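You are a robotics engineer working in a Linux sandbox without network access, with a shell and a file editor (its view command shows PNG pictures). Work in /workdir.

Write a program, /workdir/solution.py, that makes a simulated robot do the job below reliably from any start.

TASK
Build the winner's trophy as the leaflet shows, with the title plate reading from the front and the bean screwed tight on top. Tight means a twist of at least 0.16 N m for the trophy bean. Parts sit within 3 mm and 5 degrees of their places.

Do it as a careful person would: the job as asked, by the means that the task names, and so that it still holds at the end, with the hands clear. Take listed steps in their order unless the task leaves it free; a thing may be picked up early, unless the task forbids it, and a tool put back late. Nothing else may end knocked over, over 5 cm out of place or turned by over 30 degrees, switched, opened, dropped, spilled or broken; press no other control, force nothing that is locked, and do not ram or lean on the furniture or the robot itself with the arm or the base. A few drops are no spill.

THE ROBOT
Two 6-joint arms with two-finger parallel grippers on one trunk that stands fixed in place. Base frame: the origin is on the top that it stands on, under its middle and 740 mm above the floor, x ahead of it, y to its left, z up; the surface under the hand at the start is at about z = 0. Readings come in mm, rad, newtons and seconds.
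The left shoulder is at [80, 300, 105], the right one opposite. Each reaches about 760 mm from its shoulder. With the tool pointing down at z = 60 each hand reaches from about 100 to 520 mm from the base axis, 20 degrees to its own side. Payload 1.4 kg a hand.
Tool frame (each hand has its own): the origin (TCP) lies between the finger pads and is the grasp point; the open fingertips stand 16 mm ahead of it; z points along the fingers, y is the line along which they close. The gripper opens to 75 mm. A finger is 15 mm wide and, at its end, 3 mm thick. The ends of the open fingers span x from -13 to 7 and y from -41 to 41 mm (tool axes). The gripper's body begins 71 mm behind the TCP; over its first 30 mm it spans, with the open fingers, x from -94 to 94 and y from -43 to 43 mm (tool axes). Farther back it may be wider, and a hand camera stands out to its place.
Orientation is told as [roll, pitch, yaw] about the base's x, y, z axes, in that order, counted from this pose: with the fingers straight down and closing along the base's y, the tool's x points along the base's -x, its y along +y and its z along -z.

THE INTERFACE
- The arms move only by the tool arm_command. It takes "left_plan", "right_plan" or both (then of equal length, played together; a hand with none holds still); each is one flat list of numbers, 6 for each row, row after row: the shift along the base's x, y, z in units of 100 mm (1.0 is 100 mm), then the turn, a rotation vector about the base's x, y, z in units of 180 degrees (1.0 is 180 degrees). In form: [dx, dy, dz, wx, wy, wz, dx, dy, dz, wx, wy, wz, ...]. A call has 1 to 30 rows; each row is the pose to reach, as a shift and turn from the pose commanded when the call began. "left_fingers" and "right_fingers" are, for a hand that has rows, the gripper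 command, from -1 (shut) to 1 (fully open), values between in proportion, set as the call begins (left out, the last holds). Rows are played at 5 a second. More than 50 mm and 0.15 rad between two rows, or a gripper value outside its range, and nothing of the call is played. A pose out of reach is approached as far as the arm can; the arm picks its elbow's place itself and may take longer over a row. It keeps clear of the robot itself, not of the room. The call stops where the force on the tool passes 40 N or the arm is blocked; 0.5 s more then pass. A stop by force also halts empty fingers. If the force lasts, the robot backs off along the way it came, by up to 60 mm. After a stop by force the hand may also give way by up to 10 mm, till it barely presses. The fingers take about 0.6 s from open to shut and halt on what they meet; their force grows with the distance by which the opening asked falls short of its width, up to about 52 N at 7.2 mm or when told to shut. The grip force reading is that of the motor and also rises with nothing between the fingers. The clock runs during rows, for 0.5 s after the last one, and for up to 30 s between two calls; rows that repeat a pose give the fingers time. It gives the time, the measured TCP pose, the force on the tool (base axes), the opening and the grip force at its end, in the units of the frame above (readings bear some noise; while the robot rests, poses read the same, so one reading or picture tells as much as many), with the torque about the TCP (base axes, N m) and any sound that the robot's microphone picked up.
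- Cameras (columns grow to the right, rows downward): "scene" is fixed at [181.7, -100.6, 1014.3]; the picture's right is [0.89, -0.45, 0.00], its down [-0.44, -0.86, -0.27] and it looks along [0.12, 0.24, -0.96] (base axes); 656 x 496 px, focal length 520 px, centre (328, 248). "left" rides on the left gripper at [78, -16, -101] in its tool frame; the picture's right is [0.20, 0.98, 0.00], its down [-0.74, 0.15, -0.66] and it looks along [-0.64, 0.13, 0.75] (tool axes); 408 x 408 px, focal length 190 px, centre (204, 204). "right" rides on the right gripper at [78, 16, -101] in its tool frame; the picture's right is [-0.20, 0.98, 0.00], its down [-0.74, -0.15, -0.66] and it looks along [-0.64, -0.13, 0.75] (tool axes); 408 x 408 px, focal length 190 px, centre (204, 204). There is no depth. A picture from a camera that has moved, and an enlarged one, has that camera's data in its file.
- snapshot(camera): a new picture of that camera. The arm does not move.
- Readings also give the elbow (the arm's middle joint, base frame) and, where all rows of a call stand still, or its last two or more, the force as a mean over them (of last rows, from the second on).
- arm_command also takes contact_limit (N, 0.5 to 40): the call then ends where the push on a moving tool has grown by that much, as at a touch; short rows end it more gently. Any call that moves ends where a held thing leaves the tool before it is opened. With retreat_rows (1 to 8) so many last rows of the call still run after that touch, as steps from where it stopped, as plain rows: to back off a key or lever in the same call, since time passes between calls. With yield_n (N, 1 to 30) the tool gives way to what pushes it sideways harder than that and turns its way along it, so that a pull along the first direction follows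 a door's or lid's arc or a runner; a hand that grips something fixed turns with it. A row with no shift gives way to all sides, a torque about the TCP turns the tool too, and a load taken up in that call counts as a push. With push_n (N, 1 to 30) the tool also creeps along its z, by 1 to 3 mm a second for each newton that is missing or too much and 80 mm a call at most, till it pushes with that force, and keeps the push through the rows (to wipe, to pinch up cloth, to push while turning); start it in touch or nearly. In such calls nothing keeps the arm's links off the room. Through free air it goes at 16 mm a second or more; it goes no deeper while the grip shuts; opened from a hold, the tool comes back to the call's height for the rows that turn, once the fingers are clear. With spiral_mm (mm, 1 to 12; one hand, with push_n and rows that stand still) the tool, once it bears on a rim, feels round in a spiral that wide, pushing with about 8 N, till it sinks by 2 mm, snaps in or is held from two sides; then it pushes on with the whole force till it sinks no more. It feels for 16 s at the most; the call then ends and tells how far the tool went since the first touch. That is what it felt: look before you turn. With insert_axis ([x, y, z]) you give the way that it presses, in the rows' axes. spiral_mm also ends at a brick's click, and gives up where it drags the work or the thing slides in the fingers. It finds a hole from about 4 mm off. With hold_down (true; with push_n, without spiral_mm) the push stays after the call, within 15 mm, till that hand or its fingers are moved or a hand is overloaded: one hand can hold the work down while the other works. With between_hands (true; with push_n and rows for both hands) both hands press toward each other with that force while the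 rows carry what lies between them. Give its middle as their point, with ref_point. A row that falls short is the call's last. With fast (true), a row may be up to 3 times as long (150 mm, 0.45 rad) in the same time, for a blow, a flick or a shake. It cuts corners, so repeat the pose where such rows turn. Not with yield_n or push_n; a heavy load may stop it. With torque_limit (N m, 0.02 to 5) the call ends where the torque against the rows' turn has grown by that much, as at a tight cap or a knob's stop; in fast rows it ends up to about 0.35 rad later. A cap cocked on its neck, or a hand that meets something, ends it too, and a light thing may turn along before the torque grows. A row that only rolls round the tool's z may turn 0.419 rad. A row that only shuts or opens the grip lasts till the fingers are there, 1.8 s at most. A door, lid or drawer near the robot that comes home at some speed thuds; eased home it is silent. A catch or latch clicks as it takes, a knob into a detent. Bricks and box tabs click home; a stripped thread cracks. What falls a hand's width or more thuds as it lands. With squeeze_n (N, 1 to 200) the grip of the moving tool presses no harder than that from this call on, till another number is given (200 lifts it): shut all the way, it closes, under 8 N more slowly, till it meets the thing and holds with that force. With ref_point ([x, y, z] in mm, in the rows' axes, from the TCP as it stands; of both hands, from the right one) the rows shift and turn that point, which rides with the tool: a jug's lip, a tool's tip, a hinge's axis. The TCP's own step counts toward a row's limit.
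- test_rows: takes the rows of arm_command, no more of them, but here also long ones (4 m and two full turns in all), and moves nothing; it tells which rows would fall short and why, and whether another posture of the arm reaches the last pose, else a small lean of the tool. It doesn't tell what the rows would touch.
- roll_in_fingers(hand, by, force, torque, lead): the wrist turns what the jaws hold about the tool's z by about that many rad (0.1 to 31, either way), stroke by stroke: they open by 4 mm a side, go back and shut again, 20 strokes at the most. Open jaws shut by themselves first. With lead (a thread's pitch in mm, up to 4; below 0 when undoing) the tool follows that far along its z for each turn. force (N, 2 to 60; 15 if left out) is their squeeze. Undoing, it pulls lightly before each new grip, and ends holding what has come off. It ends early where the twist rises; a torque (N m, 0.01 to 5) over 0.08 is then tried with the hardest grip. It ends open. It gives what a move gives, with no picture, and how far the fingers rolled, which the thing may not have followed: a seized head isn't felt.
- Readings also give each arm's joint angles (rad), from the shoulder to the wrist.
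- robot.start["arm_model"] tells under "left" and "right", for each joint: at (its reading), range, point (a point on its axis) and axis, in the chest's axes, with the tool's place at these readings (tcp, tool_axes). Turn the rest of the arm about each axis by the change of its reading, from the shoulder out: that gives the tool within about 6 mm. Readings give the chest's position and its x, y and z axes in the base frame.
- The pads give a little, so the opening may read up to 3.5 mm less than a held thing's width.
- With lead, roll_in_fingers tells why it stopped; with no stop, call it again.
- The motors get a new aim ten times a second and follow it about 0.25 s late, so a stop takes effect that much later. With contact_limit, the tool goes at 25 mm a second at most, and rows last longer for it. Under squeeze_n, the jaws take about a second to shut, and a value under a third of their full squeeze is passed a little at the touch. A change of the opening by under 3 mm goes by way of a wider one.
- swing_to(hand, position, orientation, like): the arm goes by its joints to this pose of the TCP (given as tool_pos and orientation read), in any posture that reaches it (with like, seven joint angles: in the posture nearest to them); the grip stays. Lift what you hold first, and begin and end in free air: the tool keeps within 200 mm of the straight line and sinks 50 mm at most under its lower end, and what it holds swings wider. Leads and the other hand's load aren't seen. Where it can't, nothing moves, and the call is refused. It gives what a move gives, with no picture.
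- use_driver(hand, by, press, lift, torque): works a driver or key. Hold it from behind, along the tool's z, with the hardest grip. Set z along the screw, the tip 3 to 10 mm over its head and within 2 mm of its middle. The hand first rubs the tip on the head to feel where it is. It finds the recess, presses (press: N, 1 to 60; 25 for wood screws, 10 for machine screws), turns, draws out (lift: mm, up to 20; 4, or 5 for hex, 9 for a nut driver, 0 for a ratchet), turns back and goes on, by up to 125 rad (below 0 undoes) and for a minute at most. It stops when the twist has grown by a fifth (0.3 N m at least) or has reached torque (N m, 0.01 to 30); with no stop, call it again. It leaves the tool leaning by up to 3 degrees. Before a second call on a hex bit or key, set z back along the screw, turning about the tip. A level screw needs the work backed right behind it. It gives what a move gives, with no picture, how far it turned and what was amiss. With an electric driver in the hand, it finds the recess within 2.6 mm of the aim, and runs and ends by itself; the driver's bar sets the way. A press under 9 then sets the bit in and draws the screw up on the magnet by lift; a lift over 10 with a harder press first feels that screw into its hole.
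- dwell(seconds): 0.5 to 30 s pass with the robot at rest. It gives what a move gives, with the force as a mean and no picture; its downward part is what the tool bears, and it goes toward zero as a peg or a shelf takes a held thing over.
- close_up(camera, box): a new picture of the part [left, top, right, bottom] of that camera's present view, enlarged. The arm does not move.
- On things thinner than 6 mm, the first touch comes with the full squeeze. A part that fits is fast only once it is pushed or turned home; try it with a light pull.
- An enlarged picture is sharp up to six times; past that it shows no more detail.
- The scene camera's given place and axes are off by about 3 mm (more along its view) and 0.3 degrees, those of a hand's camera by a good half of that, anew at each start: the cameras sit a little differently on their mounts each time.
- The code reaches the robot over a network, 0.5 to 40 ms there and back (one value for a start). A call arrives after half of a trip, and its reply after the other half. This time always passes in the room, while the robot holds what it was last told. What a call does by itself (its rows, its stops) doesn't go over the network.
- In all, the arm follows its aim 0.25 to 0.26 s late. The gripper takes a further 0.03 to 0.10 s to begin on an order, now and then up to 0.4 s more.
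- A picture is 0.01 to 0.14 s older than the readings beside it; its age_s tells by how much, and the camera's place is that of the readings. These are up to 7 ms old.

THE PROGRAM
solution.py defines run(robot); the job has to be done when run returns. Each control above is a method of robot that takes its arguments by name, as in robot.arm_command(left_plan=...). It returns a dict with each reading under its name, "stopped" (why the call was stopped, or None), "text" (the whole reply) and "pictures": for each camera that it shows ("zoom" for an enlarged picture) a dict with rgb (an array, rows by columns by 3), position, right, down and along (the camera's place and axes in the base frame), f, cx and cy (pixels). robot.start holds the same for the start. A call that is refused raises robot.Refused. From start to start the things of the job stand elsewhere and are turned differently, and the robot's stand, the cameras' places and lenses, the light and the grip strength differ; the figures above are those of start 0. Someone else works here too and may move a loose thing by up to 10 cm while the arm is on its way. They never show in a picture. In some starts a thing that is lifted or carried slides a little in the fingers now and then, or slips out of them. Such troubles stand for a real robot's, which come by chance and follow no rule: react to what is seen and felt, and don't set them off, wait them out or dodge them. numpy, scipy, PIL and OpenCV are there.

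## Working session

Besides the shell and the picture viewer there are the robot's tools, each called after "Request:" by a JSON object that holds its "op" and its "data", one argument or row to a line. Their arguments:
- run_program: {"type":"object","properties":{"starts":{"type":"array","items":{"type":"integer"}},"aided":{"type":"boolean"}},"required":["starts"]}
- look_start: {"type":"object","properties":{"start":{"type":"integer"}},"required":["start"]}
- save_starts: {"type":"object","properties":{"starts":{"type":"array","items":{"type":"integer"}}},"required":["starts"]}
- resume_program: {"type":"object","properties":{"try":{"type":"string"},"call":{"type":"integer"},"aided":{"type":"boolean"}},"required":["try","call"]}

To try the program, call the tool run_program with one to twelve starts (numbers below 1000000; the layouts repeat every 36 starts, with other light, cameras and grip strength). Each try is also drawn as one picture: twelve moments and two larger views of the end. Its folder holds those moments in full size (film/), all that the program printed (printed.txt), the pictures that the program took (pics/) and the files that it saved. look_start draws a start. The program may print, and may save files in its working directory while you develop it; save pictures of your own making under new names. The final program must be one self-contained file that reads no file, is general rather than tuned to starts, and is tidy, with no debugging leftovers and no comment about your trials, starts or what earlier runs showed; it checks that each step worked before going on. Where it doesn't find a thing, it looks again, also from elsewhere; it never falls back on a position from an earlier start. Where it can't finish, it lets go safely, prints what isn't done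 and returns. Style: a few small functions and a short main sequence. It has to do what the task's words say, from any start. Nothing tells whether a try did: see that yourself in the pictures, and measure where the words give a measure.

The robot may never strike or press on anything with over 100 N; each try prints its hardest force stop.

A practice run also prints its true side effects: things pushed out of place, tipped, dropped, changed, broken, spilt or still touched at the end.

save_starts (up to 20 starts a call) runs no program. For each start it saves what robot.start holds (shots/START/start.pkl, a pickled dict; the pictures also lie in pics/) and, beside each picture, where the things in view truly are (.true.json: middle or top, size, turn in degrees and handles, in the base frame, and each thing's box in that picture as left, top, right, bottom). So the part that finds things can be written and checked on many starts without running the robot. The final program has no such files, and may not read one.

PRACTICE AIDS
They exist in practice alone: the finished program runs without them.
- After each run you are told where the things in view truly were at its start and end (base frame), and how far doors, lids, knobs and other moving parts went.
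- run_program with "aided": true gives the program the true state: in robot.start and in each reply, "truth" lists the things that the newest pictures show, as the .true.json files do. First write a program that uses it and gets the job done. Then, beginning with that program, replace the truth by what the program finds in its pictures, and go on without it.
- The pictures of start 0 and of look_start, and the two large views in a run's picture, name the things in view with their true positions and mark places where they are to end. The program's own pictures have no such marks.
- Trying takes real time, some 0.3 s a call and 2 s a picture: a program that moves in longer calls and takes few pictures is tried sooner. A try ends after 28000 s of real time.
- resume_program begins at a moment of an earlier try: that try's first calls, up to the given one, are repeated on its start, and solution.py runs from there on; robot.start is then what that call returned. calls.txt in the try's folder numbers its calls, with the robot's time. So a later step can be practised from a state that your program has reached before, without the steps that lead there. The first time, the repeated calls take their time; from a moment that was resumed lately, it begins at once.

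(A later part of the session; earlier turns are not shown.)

```bash
cd /workdir; cat src/g_motion.py src/h_views.py
```

```text
# ---------------------------------------------------------------- moving

class Trouble(Exception):
    """A step did not work out."""


FLOOR = (block((-900, 1200), (-1200, 1200), (-50, 0)), np.eye(4))
SELF_MARGIN = 14.0  # the robot keeps this much room round its own parts


class Space:
    """Tells how far an arm, with what it holds, stays from everything else.

    The other arm is taken where it is, or at all the postures given.
    """

    def __init__(self, world, hand, opening=None, ignore=(), load=None, floor=None, others=(None,)):
        self.world, self.hand = world, hand
        self.opening = world.opening[hand] if opening is None else opening
        load = {name: inv(world.frame(hand)) @ world.frame(name) for name in world.things(hand)} if load is None else load
        self.load = [(solid, grip) for name, grip in load.items() for solid in SOLIDS[name]]
        self.fixed = world.bodies(name for name in world.things() if name not in (*ignore, *load))
        self.other = [body for joints in others for body in world.arm_bodies(OTHER[hand], joints)]
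        self.floor = [] if floor is None else [(FLOOR[0], pose(floor * Z))]

    def room(self, joints, enough=40.0):
        frames = self.world.links(self.hand, joints)
        hand = hand_bodies(self.hand, frames[6], self.opening) + [(s, frames[6] @ grip) for s, grip in self.load]
        links = link_bodies(frames)
        enough = clearance(hand + links[1:], self.fixed, enough)
        enough = clearance(hand + links[3:], self.floor, enough)
        enough = clearance(hand + links[1:], self.other, enough + SELF_MARGIN) - SELF_MARGIN
        return clearance(hand, links[:2], enough + SELF_MARGIN / 2) - SELF_MARGIN / 2

    def route(self, start, goal, margin):
        """Corners of a free way between two postures, from two trees that grow toward each other. None if it fails.

        The way keeps the margin, except close to an end that has less room itself.
        """
        ends = [(end, self.room(end) - 2) for end in (start, goal)]

        def free(joints):
            needed = min(margin, *(room + 1.5 * margin * norm(joints - end) for end, room in ends))
            return self.room(joints, needed + 1) > needed

        def open_way(a, b):
            count = int(np.abs(b - a) @ (560, 560, 480, 260, 200, 140) / 30) + 1
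            return all(free(a + (b - a) * t) for t in np.random.default_rng(0).permutation(count + 1) / count)

        def shortened(way):
            if len(way) < 3:
                return way
            skip = next(i for i in range(len(way) - 1, 0, -1) if i == 1 or open_way(way[0], way[i]))
            return way[:1] + shortened(way[skip:])

        chance, trees = np.random.default_rng(0), [[[start]], [[goal]]]
        high = np.array([0, -0.25, 1.5, 0.9, 0, 0])
        for count in range(250):
            grown, other = trees[count % 2], trees[1 - count % 2]
            way = grown[0]
            if count:
                aim = start + (goal - start) * chance.random(6)
                aim += (high - aim) * chance.random() * (0, 1, 1, 1, 1, 1) + chance.normal(0, 0.1 + count / 400, 6)
                way = min(grown, key=lambda w: norm(w[-1] - aim))
                aim = way[-1] + (np.clip(aim, LOW + 0.05, HIGH - 0.05) - way[-1]) * chance.uniform(0.3, 1)
                if not open_way(way[-1], aim):
                    continue
                way = way + [aim]
                grown.append(way)
            rest = min(other, key=lambda w: norm(w[-1] - way[-1]))
            if open_way(way[-1], rest[-1]):
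                return shortened((way + rest[::-1])[::-1 if count % 2 else 1])
        return None


def in_steps(hand, start, end):
    """Postures from start (left out) to end, each within one row of the one before."""
    tools = [chain(hand, start + (end - start) * t)[6] for t in np.linspace(0, 1, 6)]
    pace = max(max(norm((a - b)[:3, 3]) / 40, norm(turn_of(a @ inv(b))) / 0.125) for a, b in zip(tools, tools[1:]))
    count = int(5 * pace) + 1
    return [start + (end - start) * t for t in np.arange(1, count + 1) / count]


class Drive:
    """What an arm was last told, which way its joints were going, and how far they hang under their commands."""

    def __init__(self, world, hand):
        self.aim, self.command = world.joints[hand], chain(hand, world.motors[hand])[6]
        self.lead, self.sag = np.zeros(6), np.zeros(6)


class Rig:
    """The robot, moved and read through the filter."""

    def __init__(self, robot):
        self.robot, self.reply, self.world = robot, robot.start, World(robot.start)
        self.drives = {hand: Drive(self.world, hand) for hand in SIDE}
        self.lenses = {name: View(self.world, name, picture) for name, picture in robot.start["pictures"].items()}

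    def call(self, control, **arguments):
        try:
            reply = getattr(self.robot, control)(**arguments)
        except self.robot.Refused as refusal:
            raise Trouble(f"{control} was refused: {refusal}") from refusal
        if "left_tool_pos" in reply:
            self.reply = reply
            self.world.read(reply)
        return reply

    def play(self, hand, way, touching=False, **options):
        """Runs through joint postures, leading each joint by its friction. Tells whether a torque limit ended it.

        The joints are soft: where a move may touch something, aiming past it makes a gentle push.
        """
        world, drive = self.world, self.drives[hand]
        start = last = drive.aim if touching else world.joints[hand]
        postures = [joints for a, b in zip([start, *way], way) for joints in in_steps(hand, a, b)]
        while postures:
            origin, tools = drive.command, []
            while postures and len(tools) < 27:
                joints = postures.pop(0)
                change = np.where(abs(way[-1] - start) + abs(joints - start) > 0.004, joints - last, 0)
                drive.lead, drive.aim, last = np.clip(drive.lead + change / 0.0015, -1, 1), joints, joints
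                command = chain(hand, joints + drive.sag + drive.lead * (FRICTION + BACKLASH))[6]
                tools, drive.command = tools + between(drive.command, command, 48, 0.145), command
                world.follow(hand, np.where(abs(joints - way[-1]) > 0.012, joints, world.motors[hand]))
            rows = [np.r_[(tool - origin)[:3, 3] / 100, turn_of(tool @ inv(origin)) / pi] for tool in tools + tools[-1:]]
            reply = self.call("arm_command", **{hand + "_plan": np.ravel(rows).tolist()}, **options)
            stopped = reply["stopped"] or next((key for key in reply if "out of reach" in key), None)
            if stopped:
                self.drives[hand] = Drive(world, hand)
                if "torque_limit" in options and "torque" in stopped:
                    return True
                raise Trouble(f"the {hand} arm was stopped: {stopped}")
        if not touching:
            drive.sag += (last + drive.lead * BACKLASH - world.motors[hand]) * min(0.35 + 3 * norm(last - start), 0.8)
        return False

    def line(self, hand, *tools, step=25.0, touching=False, **options):
        """Moves the tool along straight lines."""
        starts = [self.world.links(hand, self.drives[hand].aim if touching else None)[6], *tools]
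        postures = [self.world.solve(hand, tool, 0.0) for a, b in zip(starts, tools) for tool in between(a, b, step, 0.12)]
        if any(joints is None for joints in postures):
            raise Trouble(f"the {hand} arm cannot reach along its way")
        return self.play(hand, postures, touching, **options)

    def travel(self, hand, goal, **options):
        """Moves to a posture by a way that keeps clear of everything and well above the loose parts."""
        if goal is None:
            raise Trouble(f"the {hand} arm cannot reach its goal")
        start, space = self.world.joints[hand], Space(self.world, hand, floor=50)
        if np.abs(goal - start).max() < 0.02 and not options:
            return
        way = space.route(start, goal, 24.0) or space.route(start, goal, 12.0)
        if way is None:
            raise Trouble(f"the {hand} arm finds no free way")
        self.play(hand, way[1:], **options)

    def fingers(self, hand, opening, squeeze=200):
        self.play(hand, [self.drives[hand].aim] * (6 if opening == 0 else 2), touching=True,
                  squeeze_n=squeeze, **{hand + "_fingers": min(opening / 37.5 - 1, 1)})
        return self.world.opening[hand]

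    def view(self, camera, point=None, radius=0.0):
        """A new picture; with a point, enlarged round it. None if that is out of the camera's field."""
        if point is None:
            return View(self.world, camera, self.call("snapshot", camera=camera)["pictures"][camera])
        lens = self.lenses[camera]
        pixel, depth = lens.project(point)
        if depth < 30 or not lens.within(pixel):
            return None
        half = lens.size / 2 * np.clip(2 * radius * lens.focal / depth / lens.size.min(), 1 / 6, 1)
        middle = np.clip(pixel, half, lens.size - half)
        box = [int(round(value)) for value in (*(middle - half), *(middle + half))]
        return View(self.world, camera, self.call("close_up", camera=camera, box=box)["pictures"]["zoom"])

    def measure(self, camera, name, spot=None, radius=None, also=(), needed=0.6):
        """Takes a close look at a thing, or at a spot on it, and fits it and the things named."""
        points = np.vstack([solid.points for solid in SOLIDS[name]])
        middle = (points.min(0) + points.max(0)) / 2
        point = carry(self.world.frame(name), middle if spot is None else spot)
        doubt = np.sqrt(np.linalg.eigvalsh(self.world.doubt(name, camera + " camera", point))[1])
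        view = self.view(camera, point, (radius or 1.15 * norm(points - middle, axis=1).max()) + 3 * doubt + 3)
        if view is None:
            return None
        share = fit(view, name, needed)
        for other in also:
            fit(view, other, needed)
        return share


# ---------------------------------------------------------------- choosing where to look from

def bearing(hand, point):
    return atan2(point[1] - 300 * SIDE[hand], point[0] - 60)


def lookouts(world, hand, point, distances, tilts, others=(None,)):
    """Free postures from which the hand's camera has a clear sight of the point, best first."""
    space, mount = Space(world, hand, floor=50, others=others), world.tree[hand + " camera"][1][:3, 3]
    screens = world.bodies(n for n in ("leaflet", "stand") if n in world.tree) + world.arm_bodies(OTHER[hand], others[0])
    for swing, distance, tilt in itertools.product((0, 20, -20, 40, -40, 65, -65, 90, -90), distances, tilts):
        axes = pointing(bearing(hand, point) + radians(swing), radians(tilt))
        tool = pose(point - carry(axes, mount + distance * np.array([-0.26, 0.1 * SIDE[hand], 0.96]))) @ axes
        joints = world.solve(hand, tool, 0.06)
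        if joints is not None and space.room(joints) > 18 and not hidden(carry(tool, mount), point[None], screens, 0)[0]:
            yield joints


def rise(rig, hand):
    """From wherever the hand starts, straight up and then back to a high posture."""
    tool = rig.world.frame(hand)
    heading = bearing(hand, tool[:3, 3])
    back = -30 * np.array([np.cos(heading), np.sin(heading), 0]) * (norm(tool[:2, 3] - (60, 300 * SIDE[hand])) > 300)
    rig.line(hand, pose((*(tool[:3, 3] + back)[:2], 270)) @ pointing(heading, radians(45)))


def calibrate(rig, hand):
    """Finds how the camera sits on its mount, from the open fingertips."""
    rig.world.put("fingertips", hand, pose(), spread(0.05, 0.05))
    share = rig.measure(hand, "fingertips", (0, 0, 10), 46)
    del rig.world.tree["fingertips"]
    return share
```

```bash
cd /workdir; cat src/i_plans.py src/j_steps.py
```

```text
# ---------------------------------------------------------------- planning grips

# The width between the fingers, and how high the fingertips stay above the part's base.
GRIPS = dict(foot=(56, 1.8), column=(34, 6), collar=(42, 1.8), stem=(26, 2.5), saucer=(28, 13.5), cup=(57, 22),
             lid=(24, 9), bean=(23, 22), plate=(3, 22))
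SEAT = dict(zip(ORDER + ["bean"], PLINTH_TOP + np.cumsum([0] + [HEIGHT[name] for name in ORDER])), plate=PLINTH_TOP)
MOUTH = dict(dict.fromkeys(SEAT, ROD_TOP), plate=51.0)  # where a part begins to go on or in
FINAL_YAW = dict(plate=0.0, cup=-pi / 2)
STEEP = radians(57)  # from this tilt on, the rod passes the palm
SWINGS = np.radians([0, 15, -15, 30, -30, 45, -45, 60, -60, 75, -75, 90, -90, 105, -105, 120, -120, 135, -135])


def rest_posture(hand):
    return np.array([0.6 * SIDE[hand], -0.3, 1.4, 1.0, 0, 0])


def opening_for(name):
    return min(GRIPS[name][0] + (30 if name == "bean" else 22), 75)


def grip_on(name, heading, tilt):
    """The tool in the part's frame."""
    return pose(GRIPS[name][1] * Z, heading * Z) @ pose(-2.5 * X) @ pointing(0, tilt) @ pose(-CORNER)


def heading_of(tool):
    return atan2(-tool[0, 1], tool[1, 1])


def tilt_of(tool):
    return atan2(-tool[2, 0], -tool[2, 2])


def over(world, name, height, yaw=0.0):
    """A part's frame at some height on the upright line through its place."""
    return world.frame("plinth") @ pose((SLOT_X if name == "plate" else ROD_X, 0, height), yaw * Z)


def least_room(space, tools):
    """The least clearance over these tool poses; below zero if one is out of reach."""
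    postures = [space.world.solve(space.hand, tool, 0.05) for tool in tools]
    if any(joints is None for joints in postures):
        return -99.0
    return min(space.room(joints, 20.0) for joints in postures)


def working_space(world, hand, name):
    """The room for a hand at the trophy, where its fingers may come close to the parts below."""
    below = [part for part in ORDER if SEAT[part] < SEAT[name]]
    return Space(world, hand, GRIPS[name][0] + 12, [name, *below], {}, -5, [rest_posture(OTHER[hand])])


def leaned(name, grip, tilt):
    """The grip after the hand has pivoted about its pads to another tilt."""
    pads = pose((GRIPS[name][1] + 5) * Z, heading_of(grip) * Z)
    return pads @ pose(turn=(tilt_of(grip) - tilt) * Y) @ inv(pads) @ grip


def way_down(world, hand, name, grip, yaw):
    """Heights and grips that take a part down to its place, as far as the hand has room."""
    space, way, height = working_space(world, hand, name), [], MOUTH[name] + 22
    while True:
        if height < MOUTH[name] - 45 and SEAT[name] + GRIPS[name][1] < ROD_TOP - 80 and tilt_of(grip) < STEEP - 0.01:
            turned = leaned(name, grip, STEEP)
            if least_room(space, [over(world, name, way[-1][0], yaw) @ turned]) > 8:
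                grip = turned
                way.append((way[-1][0], grip))
        if least_room(space, [over(world, name, max(height, PLINTH_TOP + 7), yaw) @ grip]) < 7:
            return way
        way.append((height, grip))
        if height == SEAT[name]:
            return way
        height = max(height - 14, SEAT[name])


def best_way_down(world, hand, name, grip):
    """The cost, the part's turn and the way with which the hand gets it closest to its place."""
    line, best = over(world, name, 0), (np.inf, None, [])
    swings = dict(plate=[], bean=np.radians(range(48, -1, -6))).get(name, SWINGS[:11])
    yaws = [bearing(hand, line[:3, 3]) + swing - heading_of(line @ grip) for swing in swings]
    for yaw in ([FINAL_YAW[name]] if name in FINAL_YAW else []) + yaws:
        way = way_down(world, hand, name, grip, yaw)
        if way and way[-1][0] <= max(MOUTH[name] - 35, SEAT[name]):
            cost = way[-1][0] - SEAT[name] + 25 * (yaw != FINAL_YAW.get(name, yaw))
            if cost < best[0] - 5:
                best = cost, yaw, way
            if way[-1][0] == SEAT[name]:
                break
    return best


def headings_on(name, base):
    """Headings of the hand, in the part's frame, at which the fingers find a good hold."""
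    if name in ("plate", "bean"):
        return [pi / 2, -pi / 2] if name == "plate" else [0, pi, 0.5, -0.5, pi + 0.5, pi - 0.5, pi / 2, -pi / 2]
    return [heading for heading in base + SWINGS if name != "cup" or abs(np.sin(heading)) < 0.82]


def grips_at(world, hand, name, tilt):
    """Rooms and grips with which the hand can take the part from where it stands, the roomiest first."""
    frame = world.frame(name)
    space = Space(world, hand, opening_for(name), [name] + ["rest"] * (name == "plate"), {}, None, [rest_posture(OTHER[hand])])
    grips = [grip_on(name, heading, tilt) for heading in headings_on(name, bearing(hand, frame[:3, 3]) - yaw_of(frame))]
    rooms = [least_room(space, [raised(frame @ grip, height) for height in (0, 70)]) for grip in grips]
    return [(rooms[i], grips[i]) for i in np.argsort(np.negative(rooms), kind="stable") if rooms[i] > 3]


def best_plan(world, name):
    """The hand, grip, turn and way for a part. The way is empty if that hand can take it but not put it in place."""
    plans = []
    tilts = (10, 20, 30, 0) if name == "plate" else (35, 28, 42, 22, 15)
    for hand, (rank, tilt) in itertools.product(SIDE, enumerate(tilts)):
        price = 3 * rank + abs(norm(world.frame(name)[:2, 3] - (60, 300 * SIDE[hand])) - 300) / 100
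        if plans and min(plan[0] for plan in plans) < price:
            continue
        for room, grip in grips_at(world, hand, name, radians(tilt))[:None if name in FINAL_YAW else 1]:
            cost, yaw, way = best_way_down(world, hand, name, grip)
            plans.append((price + 20 - room + 20 / room - 1 + min(cost, 200), hand, grip, yaw, way))
    if not plans:
        raise Trouble(f"no hand can take the {name}")
    return min(plans, key=lambda plan: plan[0])[1:]


def swing_range(world, hand, name, tilt):
    """The least and the greatest heading, in the plinth's frame, at which a hand can hold a part on the rod."""
    space, line = working_space(world, hand, name), over(world, name, 0)
    middle, heights = bearing(hand, line[:3, 3]) - yaw_of(line), (SEAT[name], SEAT[name] + 9)

    def free(heading):
        return least_room(space, [over(world, name, z) @ grip_on(name, heading, tilt) for z in heights]) > 8

    return [[middle, *itertools.takewhile(free, middle + sign * np.radians(range(3, 90, 3)))][-1] for sign in (-1, 1)]


# ---------------------------------------------------------------- handling one part

SQUEEZE = 35
IN_FINGERS = spread((1.0, 0.3, 1.0), (0.6, 1.5, 0.6))


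def grip_of(world, name):
    return inv(world.frame(name)) @ world.frame(world.tree[name][0])


def miss(world, name):
    """Where the part's base is, counted from the mouth of its place."""
    return carry(inv(over(world, name, MOUTH[name])), world.frame(name)[:3, 3])


def book_held(world, hand, name, held):
    """A held part can slide and pivot along the pads, and a round one can spin, but it cannot leave their plane."""
    spin = spread(0, (0, 0, 3 * (name != "plate")))
    world.put(name, hand, held, np.c_[adjoint(inv(held)) * IN_FINGERS, spin])


def height_of(world, name):
    return MOUTH[name] + miss(world, name)[2]


def turn_in_place(world, name):
    return yaw_of(inv(world.frame("plinth")) @ world.frame(name))


def book_placed(world, name):
    height = max(height_of(world, name), SEAT[name]) if name == "bean" else SEAT[name]
    place = inv(world.frame("plinth")) @ over(world, name, height, 0 if name == "plate" else turn_in_place(world, name))
    world.put(name, "plinth", place, spread((0.4, 0.5, 0.8), (1, 1, 0.3) if name == "plate" else (0.3, 0.3, 3)))


def close_on(rig, hand, name, grip, squeeze=SQUEEZE):
    """Shuts the fingers, which centre the part between them."""
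    world = rig.world
    off = inv(world.frame(hand)) @ world.frame(name) @ grip
    width = rig.fingers(hand, 0, squeeze)
    note('closed',name,'%.1f'%width,off[:3,3],turn_of(off)*57.3,force(rig,hand))
    if not max(GRIPS[name][0] - 6, 1.2) < width < GRIPS[name][0] + (11 if name == "bean" else 4):
        raise Trouble(f"the fingers did not get the {name}")
    book_held(world, hand, name, pose(off[:3, 3] * (1, 0, 1), turn_of(off) * Y) @ inv(grip))


def make_way(rig, hand, tools):
    """Sends the other hand to rest if it is near where this one is to work."""
    world, other = rig.world, OTHER[hand]
    if least_room(Space(world, hand, 75, ignore=world.things(), load={}), tools) < 15:
        rig.travel(other, rest_posture(other))


def watch(rig, hand, name, work=()):
    """Brings a hand to where its camera sees the mouth of a part's place, clear of the other hand and of its work."""
    world = rig.world
    point = over(world, name, MOUTH[name] - 5)[:3, 3]
    tilts = (30, 45, 15) if name == "plate" else (60, 45, 75, 30)
    others = [None] + [world.solve(OTHER[hand], tool, -0.2) for tool in work]
    rig.travel(hand, next(lookouts(world, hand, point, (260, 230, 300, 350), tilts, others), rest_posture(hand)))


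def see_standing(rig, hand, name):
    """Checks through the hand's camera that a loose part is still where it was."""
    if name == "plate" and rig.world.tree[name][0] == "rest":
        share = rig.measure(hand, "rest", also=[name], needed=0.5)
    else:
        share = rig.measure(hand, name, needed=0.5)
    if (share or 0) < 0.5:
        raise Trouble(f"the {name} is not where it was")


def take(rig, hand, name, grip):
    world = rig.world
    make_way(rig, hand, [raised(world.frame(name) @ grip, height) for height in (0, 70)])
    rig.travel(hand, world.solve(hand, raised(world.frame(name) @ grip, 70)),
               squeeze_n=200, **{hand + "_fingers": opening_for(name) / 37.5 - 1})
    world.loosen(world.tree[name][0] or name, spread((1, 1, 0), (0, 0, 0.5)))
    for height, step in ((14, 15), (0, 2.5)):
        see_standing(rig, hand, name)
        rig.line(hand, raised(world.frame(name) @ grip, height), step=step, touching=height == 0)
    close_on(rig, hand, name, grip)
    rig.line(hand, raised(world.frame(hand), 25), step=8, touching=True)
    rig.line(hand, raised(world.frame(hand), 45))


def look_at_mouth(rig, hand, name):
    """Both cameras measure the held part against the rod or the slot."""
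    spot = (SLOT_X, 0, 60) if name == "plate" else (ROD_X, 0, ROD_TOP)
    radius = dict(plate=58, saucer=48, cup=55, lid=42, bean=50).get(name, 36)
    below = dict(lid=["cup"], bean=["lid"]).get(name, [])
    for camera in (OTHER[hand], hand):
        rig.measure(camera, "plinth", spot, radius, also=below + [name], needed=0.5)
    note('seen',miss(rig.world,name),'sd',np.sqrt(np.diag(rig.world.doubt(name,'plinth',rig.world.frame(name)[:3,3]))),'in hand',rig.world.state[rig.world.slots[name]]*[1,1,1,57,57,57])


def enter(rig, hand, name, yaw, work):
    """Brings a held part over its place and starts it onto the rod or into the slot."""
    world = rig.world
    depth = min(MOUTH[name] - SEAT[name], 14)

    def at(height, shift=(0, 0, 0)):
        return pose(shift) @ over(world, name, MOUTH[name] + height, yaw) @ grip_of(world, name)

    make_way(rig, hand, work)
    rig.travel(hand, world.solve(hand, at(22)))
    watch(rig, OTHER[hand], name, work)
    world.loosen("plinth", spread((0.4, 0.4, 0), (0, 0, 0.2)))
    world.loosen(name, world.give[name])
    look_at_mouth(rig, hand, name)
    for _ in range(5):
        rig.line(hand, at(18), touching=True)
        rig.line(hand, at(5), step=2.5)
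        look_at_mouth(rig, hand, name)
        if norm(miss(world, name)[:2]) > 2.8:
            continue
        rig.line(hand, at(-4), step=1.5, touching=True)
        note('at -4',miss(world,name),force(rig,hand))
        if norm(miss(world, name)[:2]) > 2.8:
            continue
        rig.line(hand, at(-depth - 4), step=2.5, touching=True)
        note('pushed',miss(world,name),force(rig,hand))
        if name == "bean":
            return
        if miss(world, name)[2] > -0.7 * depth:
            circle = [min(t, 6, 2 * (4 * pi - t)) * np.array([np.cos(t), np.sin(t), 0]) for t in np.linspace(0, 4 * pi, 24)]
            rig.line(hand, *[at(-depth - 4, shift) for shift in circle], touching=True)
            note('wiggled',miss(world,name),force(rig,hand))
        world.loosen(name, world.give[name])
        look_at_mouth(rig, hand, name)
        if miss(world, name)[2] < -0.7 * depth and norm(miss(world, name)[:2]) < 3:
            return
    raise Trouble(f"the {name} does not go into its place")


def lower(rig, hand, name, yaw, way):
    """Follows the rod down; where the palm would meet its tip, the hand pivots on a light grip."""
    world = rig.world
    for (height, _), (next_height, _) in zip(way, way[1:]):
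        if height == next_height:
            rig.line(hand, over(world, name, height, yaw) @ grip_of(world, name), step=10)
            note('before pivot',miss(world,name),force(rig,hand))
            rig.fingers(hand, 0, 6)
            grip = grip_of(world, name)
            tilts = [*np.linspace(tilt_of(grip), STEEP + 1.8 / HEIGHT[name], 6)[1:], STEEP]
            rig.line(hand, *[over(world, name, height, yaw) @ leaned(name, grip, t) for t in tilts], touching=True)
            book_held(world, hand, name, inv(world.frame(hand)) @ over(world, name, height_of(world, name), yaw))
            note('pivoted',miss(world,name),force(rig,hand),world.opening[hand],TRUTH[name])
    grip = grip_of(world, name)
    rig.line(hand, over(world, name, way[-1][0] + 10, yaw) @ grip, step=10, touching=True)
    note('low',miss(world,name)+(0,0,MOUTH[name]-SEAT[name]),force(rig,hand))
    rig.line(hand, over(world, name, way[-1][0] - 2, yaw) @ grip, step=3, touching=True)
    note('seat',miss(world,name)+(0,0,MOUTH[name]-SEAT[name]),force(rig,hand))


def open_round(rig, hand, name):
    """Stops pushing and opens the fingers round a part that is in its place."""
    book_placed(rig.world, name)
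    rig.play(hand, [rig.world.joints[hand]], touching=True)
    rig.fingers(hand, GRIPS[name][0] + (28 if name == "bean" else 12))


def standoff(world, hand, tool):
    """A pose behind this one, along the fingers or, where the wrist would run out, flatter."""
    behind = [pose(carry(pointing(heading_of(tool), tilt), -60 * Z)) @ raised(tool, 3)
              for tilt in np.linspace(tilt_of(tool), pi / 2, 6)]
    return next((pose_ for pose_ in behind if world.solve(hand, pose_) is not None), behind[0])


def draw_back(rig, hand):
    rig.line(hand, standoff(rig.world, hand, rig.world.frame(hand)), step=12)


def twist(rig, hand, name, angle, pace=0.115, sink=0.0, **options):
    """Turns a held part about the rod, by so many rad a row. Tells whether a torque limit ended the turn."""
    world = rig.world
    height, yaw, grip = height_of(world, name) - sink, turn_in_place(world, name), grip_of(world, name)
    turns = np.linspace(0, angle, int(abs(angle) / pace) + 2)[1:]
    return rig.line(hand, *[over(world, name, height, yaw + turn) @ grip for turn in turns], touching=True, **options)


def swing_round(rig, hand, heading):
    """Takes the open fingers round the bean to another heading."""
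    world = rig.world
    tool, line = inv(world.frame("plinth")) @ world.frame(hand), over(world, "bean", height_of(world, "bean"))
    angle = wrap(heading_of(tool) - heading)
    turns = np.linspace(angle, 0, int(abs(angle) / 0.115) + 2)[1:]
    rig.line(hand, *[line @ grip_on("bean", heading + turn, tilt_of(tool)) for turn in turns])


def reach_for(rig, hand, name, heading, tilt, work):
    """Brings the open fingers round a part on the rod, with the other hand looking on."""
    world = rig.world
    tool = over(world, name, height_of(world, name)) @ grip_on(name, heading, tilt)
    work = [over(world, name, SEAT[name]) @ grip_on(name, turned, tilt) for turned in work]
    work.append(standoff(world, hand, tool))
    make_way(rig, hand, work)
    rig.travel(hand, world.solve(hand, standoff(world, hand, tool)),
               squeeze_n=200, **{hand + "_fingers": opening_for(name) / 37.5 - 1})
    watch(rig, OTHER[hand], name, work)
    for camera in (OTHER[hand], hand):
        rig.measure(camera, name, also=["plinth"])
    rig.line(hand, over(world, name, height_of(world, name)) @ grip_on(name, heading, tilt), step=8)


def put_in_place(rig, name):
    world = rig.world
    hand, grip, yaw, way = best_plan(world, name)
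    note('=====',name,hand,'tilt %.0f'%(tilt_of(grip)*57.3),'ends',way[-1][0]-SEAT[name],'yaw %.0f'%(yaw*57.3))
    work = [over(world, name, height, yaw) @ held for height, held in way[::3] + way[-1:]]
    if name == "bean":
        stroke = wrap(swing_range(world, hand, name, tilt_of(grip))[0] + 0.06 - yaw - heading_of(grip))
        work += [over(world, name, SEAT[name], yaw + share * stroke) @ grip for share in (1, 0.75, 0.25, 0.5)]
    take(rig, hand, name, grip)
    enter(rig, hand, name, yaw, work + [standoff(world, hand, work[-1])])
    if name == "bean":
        twist(rig, hand, name, stroke, 0.06, 8)
    elif name != "plate":
        lower(rig, hand, name, yaw, way)
    open_round(rig, hand, name)
    if name == "bean":
        swing_round(rig, hand, yaw + heading_of(grip) + stroke / 2)
    draw_back(rig, hand)
    share = rig.measure(hand, name, also=["plinth"])
    note('seated',share,world.state[world.slots[name]]*[1,1,1,57,57,57],TRUTH[name],TRUTH['plinth'])
```

```bash
cd /workdir; for f in hooks begin m2 m3 e10 dry fake util layouts shots; do echo "#### $f"; cat dev/$f.py; done; cat dev/build.sh dev/dryall.sh dev/state.sh
```

```text
#### hooks
# ======== development hooks
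import pickle, time, traceback
np.set_printoptions(precision=2,suppress=True,linewidth=170)
LOG=[]; NOTES=open('notes.txt','w'); SHOTS=[]; TRUTH={}; NCALL=[0]
def note(*a): print('[%d]'%NCALL[0],*a,file=NOTES,flush=True)
_call=Rig.call
def call(self,control,**k):
    r=_call(self,control,**k); NCALL[0]+=1
    for t in r.get('truth') or []: TRUTH[t['name'].split()[-1]]=t
    e={a:b for a,b in r.items() if a not in('pictures','text')}; e['pics']={c:{a:b for a,b in p.items() if a!='rgb'} for c,p in (r.get('pictures') or {}).items()}
    LOG.append(dict(n=NCALL[0],control=control,args=k,r=e,tree={n:(v[0],self.world.frame(n)) for n,v in self.world.tree.items()} if e['pics'] else None,hands={h:self.world.frame(h) for h in SIDE}))
    if r.get('stopped'): note('STOPPED',r['stopped'])
    for a in r:
        if 'reach' in a or 'sound' in a or 'heard' in a or 'clear' in a: note('!!',a,r[a])
    return r
Rig.call=call
_fit=fit
def fit(view,name,needed=0.6):
    w=view.world; mid=lambda: carry(w.frame(name),(0,0,HEIGHT.get(name,20)/2)); rel=lambda: carry(inv(w.frame(view.camera)),mid())
    a=rel(); s=_fit(view,name,needed); b=rel()
    if s is not None:
        ray=a/norm(a); d=b-a; LOG[-1].setdefault('fits',[]).append((name,s,s>=needed)); LOG[-1]['after']={n:(v[0],w.frame(n)) for n,v in w.tree.items()}
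        note('   fit',view.camera[:-7],name,'share %.2f side %.1f depth %.1f (d %.0f f %.0f)'%(s,norm(d-ray*(d@ray)),d@ray,norm(a),view.focal))
        if not hasattr(view,'im'): view.im=view.rgb.copy(); SHOTS.append((NCALL[0],view.im))
        sp,_=outline(view,name,9)
        for p in view.project(carry(w.frame(name),sp))[0]: cv2.circle(view.im,(int(p[0]*16-8),int(p[1]*16-8)),16,(0,255,0) if s>=needed else (255,0,0),-1,cv2.LINE_AA,4)
    return s
def put_truth(w,T,sp=spread((4,4,.1),(.1,.1,3))):
    for n,t in T.items():
        yaw=radians(t['yaw']+(90 if n in('plinth','plate','rest','leaflet') else 0)); F=pose([*t['centre'][:2],8 if n=='plate' else 0],yaw*Z)
        w.put(n,None,F@pose(-10*X) if n=='cup' else F,sp)
    if 'rest' in T: w.put('plate','rest',pose(8*Z),spread((.3,.7,.2),(.1,1,.2)))
def finish(robot):
    st={a:b for a,b in robot.start.items() if a!='pictures'}; st['pictures']=robot.start['pictures']
    pickle.dump(dict(start=st,log=LOG,shots=[(n,cv2.imencode('.jpg',im[...,::-1],[1,88])[1]) for n,im in SHOTS]),open('log.pkl','wb'))
DEBUG=True
def force(rig,h): return np.array(rig.reply.get(h+'_mean force',rig.reply[h+'_contact_force']))
STATES={}
def save_state(rig,tag):
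    rig.play('left',[rig.drives['left'].aim],touching=True)
    d=dict(world=rig.world.__dict__,drives={h:d.__dict__ for h,d in rig.drives.items()},n=NCALL[0],truth=dict(TRUTH),lenses={k:dict(rgb=np.zeros((*v.size[::-1],3),np.uint8),f=v.focal,cx=v.centre[0],cy=v.centre[1]) for k,v in rig.lenses.items()},extra={k:v for k,v in rig.__dict__.items() if k not in('robot','reply','world','drives','lenses')})
    import zlib; open('state_%s_%d.pkl'%(tag,NCALL[0]),'wb').write(zlib.compress(pickle.dumps(d))); note('SAVED',tag,rig.reply['time'])
def load_state(robot):
    import zlib,base64; d=pickle.loads(zlib.decompress(base64.b64decode(STATE))); rig=Rig.__new__(Rig); rig.robot,rig.reply=robot,robot.start
    rig.world=World.__new__(World); rig.world.__dict__.update(d['world']); rig.drives={}
    for h,v in d['drives'].items(): rig.drives[h]=Drive.__new__(Drive); rig.drives[h].__dict__.update(v)
    rig.lenses={k:View(rig.world,k,p) for k,p in d['lenses'].items()}; NCALL[0]=d['n']; TRUTH.update(d['truth']); rig.__dict__.update(d['extra'])
    note('RESUMED',robot.start['time'],[np.abs(World(dict(robot.start,pictures={c:dict(position=[0,0,0],right=X,down=Y,along=Z) for c in('left','right','scene')})).motors[h]-rig.world.motors[h]).max() for h in SIDE]); return rig
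def guarded(body):
    def run(robot):
        for t in robot.start.get('truth') or []: TRUTH[t['name'].split()[-1]]=t
        try: body(robot)
        except Exception: traceback.print_exc(limit=-4)
        finally: finish(robot)
    return run
#### begin
def begin(robot):
    rig=Rig(robot); w=rig.world
    for h in SIDE: note('cal',calibrate(rig,h),w.state[w.slots[h+' camera']])
    for h in SIDE: rise(rig,h)
    rig.view('scene'); [rig.view(h) for h in SIDE]
    put_truth(w,TRUTH); rig.measure('scene','plinth')
    for h in SIDE:
        rig.travel(h,next(lookouts(w,h,w.frame('plinth')[:3,3]+60*Z,(330,300,360),(30,45,20))))
        rig.measure(h,'plinth',(0,0,80),150)
        watch(rig,h,'foot'); rig.measure(h,'plinth',(ROD_X,0,ROD_TOP-15),40,needed=.5)
    return rig
def aided_step(rig,name):
    for k in range(3):
        try: put_in_place(rig,name); break
        except Trouble as e:
            note('TROUBLE',e)
            if 'is not where' not in str(e): raise
            rig.view('scene'); [rig.view(h) for h in SIDE]; note('again',TRUTH[name]); put_truth(rig.world,{n:TRUTH[n] for n in ([name] if name!='plate' else ['rest','plate'])})
            for h in SIDE:
                if rig.world.frame(h)[2,3]<70: rig.line(h,raised(rig.world.frame(h),70))
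    save_state(rig,name)
#### m2
def body(robot):
    rig=begin(robot); save_state(rig,'begin')
    for name in ['plate']+ORDER: aided_step(rig,name)
run=guarded(body)
#### m3
def body(robot):
    rig=load_state(robot)
    for name in ORDER: aided_step(rig,name)
run=guarded(body)
#### e10
def mom(rig,h): return np.array(rig.reply[h+'_moment'])
def tb(): return [(n,TRUTH[n]['centre'],TRUTH[n]['yaw'],TRUTH[n]['tilt']) for n in ('bean','plinth')]+[TRUTH[n]['yaw'] for n in('lid','cup')]
def body(robot):
    rig=load_state(robot); w=rig.world; name='bean'
    put_in_place(rig,name); save_state(rig,'beanon')
    tilt=radians(45); hand=max(SIDE,key=lambda h:np.ptp(swing_range(w,h,name,tilt))); lo,hi=swing_range(w,hand,name,tilt); note(hand,lo*57.3,hi*57.3)
    reach_for(rig,hand,name,(lo+hi)/2,tilt,np.linspace(lo,hi,5))
    def regrip(sq,look):
        swing_round(rig,hand,hi)
        if look: rig.measure(OTHER[hand],name,also=['lid']); note('seen',miss(w,name),turn_in_place(w,name)*57.3,tb())
        close_on(rig,hand,name,grip_on(name,hi-turn_in_place(w,name),tilt),sq)
    for k in range(20):
        regrip(20,k%2==1); m0=mom(rig,hand)
        s=twist(rig,hand,name,lo-hi,torque_limit=0.2); note('stroke',k,s,rig.reply['time'],miss(w,name),force(rig,hand),m0,mom(rig,hand),tb())
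        if s: note(rig.reply['text'][:600])
        open_round(rig,hand,name); note('opened',tb())
        if s: break
    for lim in (.15,.25,.35,.5,.8,1.2):
        regrip(200,lim==.15); m0=mom(rig,hand); y0=heading_of(w.frame(hand))
        s=twist(rig,hand,name,-.6,.02,torque_limit=lim); note('tighten',lim,s,rig.reply['time'],(heading_of(w.frame(hand))-y0)*57.3,force(rig,hand),m0,mom(rig,hand),tb())
        open_round(rig,hand,name); note('opened',tb())
    swing_round(rig,hand,(lo+hi)/2); draw_back(rig,hand); rig.view('scene')
run=guarded(body)
#### dry
"""kinematic dry run of solution.py's steps: python dev/dry.py N [N ...]"""
import sys,pickle,time,os,glob,traceback; sys.path.insert(0,'/workdir/dev')
import numpy as np
from layouts import layout
np.set_printoptions(precision=2,suppress=True,linewidth=170)
G={}; exec(compile(open('/workdir/dev/lib.py').read(),'/workdir/dev/lib.py','exec'),G); globals().update({k:v for k,v in G.items() if not k.startswith('__')})
VERB=os.environ.get('V'); EV=[]
G.update(note=lambda *a: print(*a) if VERB else None,force=lambda *a:0,TRUTH=type('D',(dict,),{'__missing__':lambda s,k:0})(),DEBUG=False)
def fit(view,name,needed=.6):
    return .9 if len(outline(view,name)[0])>=12 else None
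G['fit']=fit
class Dry:
    class Refused(Exception): pass
    def __init__(s,n):
        s.start=pickle.load(open(f'/workdir/shots/{n}/start.pkl','rb')); s.r={k:v for k,v in s.start.items() if k!='pictures'}; s.t=0; s.pics=0; s.turn=0; s.calls=0; s.worst=(99,)
    def arm_command(s,**k):
        h='left' if 'left_plan' in k else 'right'; rig=s.rig; w=rig.world; rows=np.reshape(k[h+'_plan'],(-1,6)); assert len(rows)<=30; s.t+=len(rows)*.2+.5; s.calls+=1
        q=rig.drives[h].aim+rig.drives[h].lead*BACKLASH; d=SIDE[h]; s.r[h+'_joint angles']=[-d*q[0],q[1],0,q[2],q[3],d*q[4]+pi/2,-d*q[5]]
        if h+'_fingers' in k:
            o=(k[h+'_fingers']+1)*37.5
            if o==0:
                n=min((n for n in GRIPS if n in w.tree),key=lambda n:norm(carry(w.frame(n),(0,0,GRIPS[n][1]+8))-w.frame(h)[:3,3])); o=GRIPS[n][0]-1
            s.r[h+'_opening']=o
        s.r['stopped']=None
        if 'torque_limit' in k:
            if w.tree['bean'][0]==h:
                p,F=w.tree['bean']; gap=height_of(w,'bean')-SEAT['bean']
                if gap<.1: s.r['stopped']='torque'
                else: w.tree['bean']=(p,F@pose(-min(gap,.02*len(rows))*Z))
        return dict(s.r,**{h+'_moment':[0,0,0]})
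    def snapshot(s,camera): s.pics+=1; return dict(pictures={camera:s.start['pictures'][camera]})
    def close_up(s,camera,box):
        p=s.start['pictures'][camera]; k=p['rgb'].shape[1]/(box[2]-box[0]); s.pics+=1
        return dict(pictures={'zoom':dict(p,f=p['f']*k,cx=(p['cx']-box[0])*k,cy=(p['cy']-box[1])*k)})
def put_truth(w,T,sp=spread((1,1,.1),(.1,.1,1))):
    for n,t in T.items():
        yaw=radians(t['yaw']+(90 if n in('plinth','plate','rest','leaflet') else 0)); F=pose([*t['centre'][:2],8 if n=='plate' else 0],yaw*Z)
        w.put(n,None,F@pose(-10*X) if n=='cup' else F,sp)
    if 'rest' in T: w.put('plate','rest',pose(8*Z),spread((.3,.7,.2),(.1,1,.2)))
_m=Rig.measure
def measure(s,cam,name,*a,**k):
    r=_m(s,cam,name,*a,**k)
    if r is None and not (name=='plinth' and CUR[0] in('lid','bean')): EV.append('blind:%s/%s/%s'%(CUR[0],cam[0],name))
    return r
Rig.measure=measure; CUR=['']
_p=Rig.play
def play(s,hand,way,*a,**k):
    w=s.world
    if not k.get('touching') and not a and sys._getframe(1).f_code.co_name=='travel':
        sp=Space(w,hand,floor=0); m=min(sp.room(j) for x,y in zip([w.joints[hand],*way],way) for j in in_steps(hand,x,y))
        if m<6: EV.append('tight:%s/%.0f'%(CUR[0],m))
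    return _p(s,hand,way,*a,**k)
Rig.play=play
def setup(n):
    r=Dry(n); rig=r.rig=Rig(r); w=rig.world; put_truth(w,layout(n))
    for h in SIDE: rise(rig,h)
    return r,rig
if __name__=='__main__':
  for n in map(int,sys.argv[1:]):
    t0=time.time(); EV.clear(); r,rig=setup(n); w=rig.world
    for name in ['plate']+ORDER+['bean']:
        CUR[0]=name
        try:
            if name not in w.tree: raise Trouble('unknown')
            G.get('do_part',put_in_place)(rig,name)
        except Exception as e:
            tb=traceback.extract_tb(e.__traceback__); EV.append('FAIL:%s:%s@%s'%(name,e,'>'.join(f.name for f in tb[1:5])))
            if VERB: traceback.print_exc()
            w.put(name,'plinth',inv(w.frame('plinth'))@over(w,name,SEAT[name],FINAL_YAW.get(name,0)),spread(1,1))
            for h in SIDE: rig.play(h,[rest_posture(h)])
    print(n,'sim %.0fs calls %d pics %d cpu %.0fs'%(r.t,r.calls,r.pics,time.time()-t0),' '.join(dict.fromkeys(EV)),flush=True)
#### fake
"""replays a recorded run through solution.py: python dev/fake.py RUN  -> runs/fake/{notes.txt,log.pkl}"""
import sys,os; sys.path.insert(0,'/workdir/dev')
from extract import load,pic
class Fake:
    class Refused(Exception): pass
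    def __init__(s,run):
        s.D=load(run); s.start=s.D['start']; s.log=s.D['log']; s.i=0; s.last=s.start
    def __getattr__(s,control):
        def f(**k):
            if s.i>=len(s.log): raise SystemExit('end of record')
            e=s.log[s.i]
            if control in('snapshot','close_up'):
                while not e['r']['pics']:
                    s.i+=1; s.last=e['r']; RIG[0].world.read(e['r']); RIG[0].reply=e['r']
                    if s.i>=len(s.log): raise SystemExit('end of record')
                    e=s.log[s.i]
                if e['args']['camera']!=k['camera']: raise SystemExit('diverged at %d'%e['n'])
                s.i+=1; p=pic(e); G['NCALL'][0]=e['n']-1; return dict(e['r'],pictures={'zoom':p,k['camera']:p})
            if e['r']['pics']: return dict(s.last,stopped=None)
            s.i+=1; s.last=e['r']; G['NCALL'][0]=e['n']-1; return dict(e['r'])
        return f
os.makedirs('/workdir/runs/fake',exist_ok=True); r=Fake(sys.argv[1]); os.chdir('/workdir/runs/fake'); G={}; RIG=[None]
exec(compile(open('/workdir/solution.py').read(),'solution.py','exec'),G)
_i=G['Rig'].__init__
def init(s,robot): _i(s,robot); RIG[0]=s
G['Rig'].__init__=init
def line(s,hand,*t,**k):
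    try: return _l(s,hand,*t,**k)
    except G['Trouble']: return s.play(hand,[s.world.joints[hand]])
_l=G['Rig'].line; G['Rig'].line=line
G['run'](r)
#### util
import sys,pickle; sys.path.insert(0,'dev')
from lib import *
from mont import mont
from layouts import layout
def put_truth(w,T,sp=spread((1,1,.1),(.1,.1,1))):
    for n,t in T.items():
        yaw=radians(t['yaw']+(90 if n in('plinth','plate','rest','leaflet') else 0)); F=pose([*t['centre'][:2],8 if n=='plate' else 0],yaw*Z)
        w.put(n,None,F@pose(-10*X) if n=='cup' else F,sp)
def wire(im,pic,C,bodies,col=(0,255,0)):
    for s,f in bodies:
        P=carry(inv(C)@f,s.points)
        if P[:,2].min()<5: continue
        u=P[:,:2]/P[:,2:]*pic['f']+[pic['cx'],pic['cy']]
        cv2.polylines(im,[(cv2.convexHull(u.astype(np.float32))*16-8).astype(np.int32)],True,col,1,cv2.LINE_AA,4)
if __name__=='__main__':
  ims=[]
  for n in (0,18,9,26):
    s=pickle.load(open(f'shots/{n}/start.pkl','rb')); w=World(s); put_truth(w,layout(n)); pic=s['pictures']['scene']; im=pic['rgb'].copy()
    wire(im,pic,w.frame('scene camera'),w.bodies(w.things()+['left','right'])); ims.append(im)
    print(w.joints['left'],s['left_joint angles'],w.frame('left')[:3,3],s['left_tool_pos'])
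  mont(ims,2,'tmp/a.png')
#### layouts
import json,glob,pickle,numpy as np
def layout(n):
    T={}
    for c in('scene','left','right'):
        try: d=json.load(open(f'/workdir/shots/{n}/pics/000_{c}.true.json'))
        except Exception as e: continue
        for t in (d if isinstance(d,list) else d.get('things',d)):
            T[t['name'].split()[-1]]=t
    return T
if __name__=='__main__':
    print(layout(0)['cup'])
    for n in range(36):
        T=layout(n); print(n,' '.join(f"{k[:4]}({T[k]['centre'][0]:.0f},{T[k]['centre'][1]:.0f})" if k in T else k[:4]+'(?)' for k in 'plinth plate foot column collar stem saucer cup lid bean leaflet'.split()))
#### shots
import sys,pickle,cv2,numpy as np; sys.path.insert(0,'/workdir/dev')
from mont import mont
D=pickle.load(open(f'/workdir/runs/{sys.argv[1]}/log.pkl','rb')); lo,hi=int(sys.argv[2]),int(sys.argv[3]); cols=int(sys.argv[4]) if len(sys.argv)>4 else 4; sz=1440//cols
only=[int(a) for a in sys.argv[5:]]
ims=[]
for n,j in D['shots']:
    if lo<=n<=hi and (not only or n in only):
        im=cv2.imdecode(j,1)[...,::-1].copy(); im=cv2.resize(im,(sz,sz*im.shape[0]//im.shape[1]),interpolation=cv2.INTER_AREA); cv2.putText(im,str(n),(4,18),0,.6,(255,255,0),2); ims.append(im)
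print(len(ims)); mont(ims[:cols*cols],cols,'/workdir/tmp/a.png',gamma=.7)
#!/bin/bash
# usage: build.sh [extra dev files]; writes lib.py (sources only) and solution.py
cd /workdir; cat src/[a-z]_*.py > dev/lib.py; cat dev/lib.py "$@" > solution.py
#!/bin/bash
cd /workdir; export OMP_NUM_THREADS=1; cat src/[a-z]_*.py > dev/lib.py
python dev/dry.py $(seq 0 2 35) > tmp/d0.txt 2>&1 & python dev/dry.py $(seq 1 2 35) > tmp/d1.txt 2>&1; wait; cat tmp/d0.txt tmp/d1.txt | sort -n
#!/bin/bash
# usage: state.sh path/to/state.pkl -> dev/state.py
echo "STATE='$(base64 -w0 $1)'" > /workdir/dev/state.py
```

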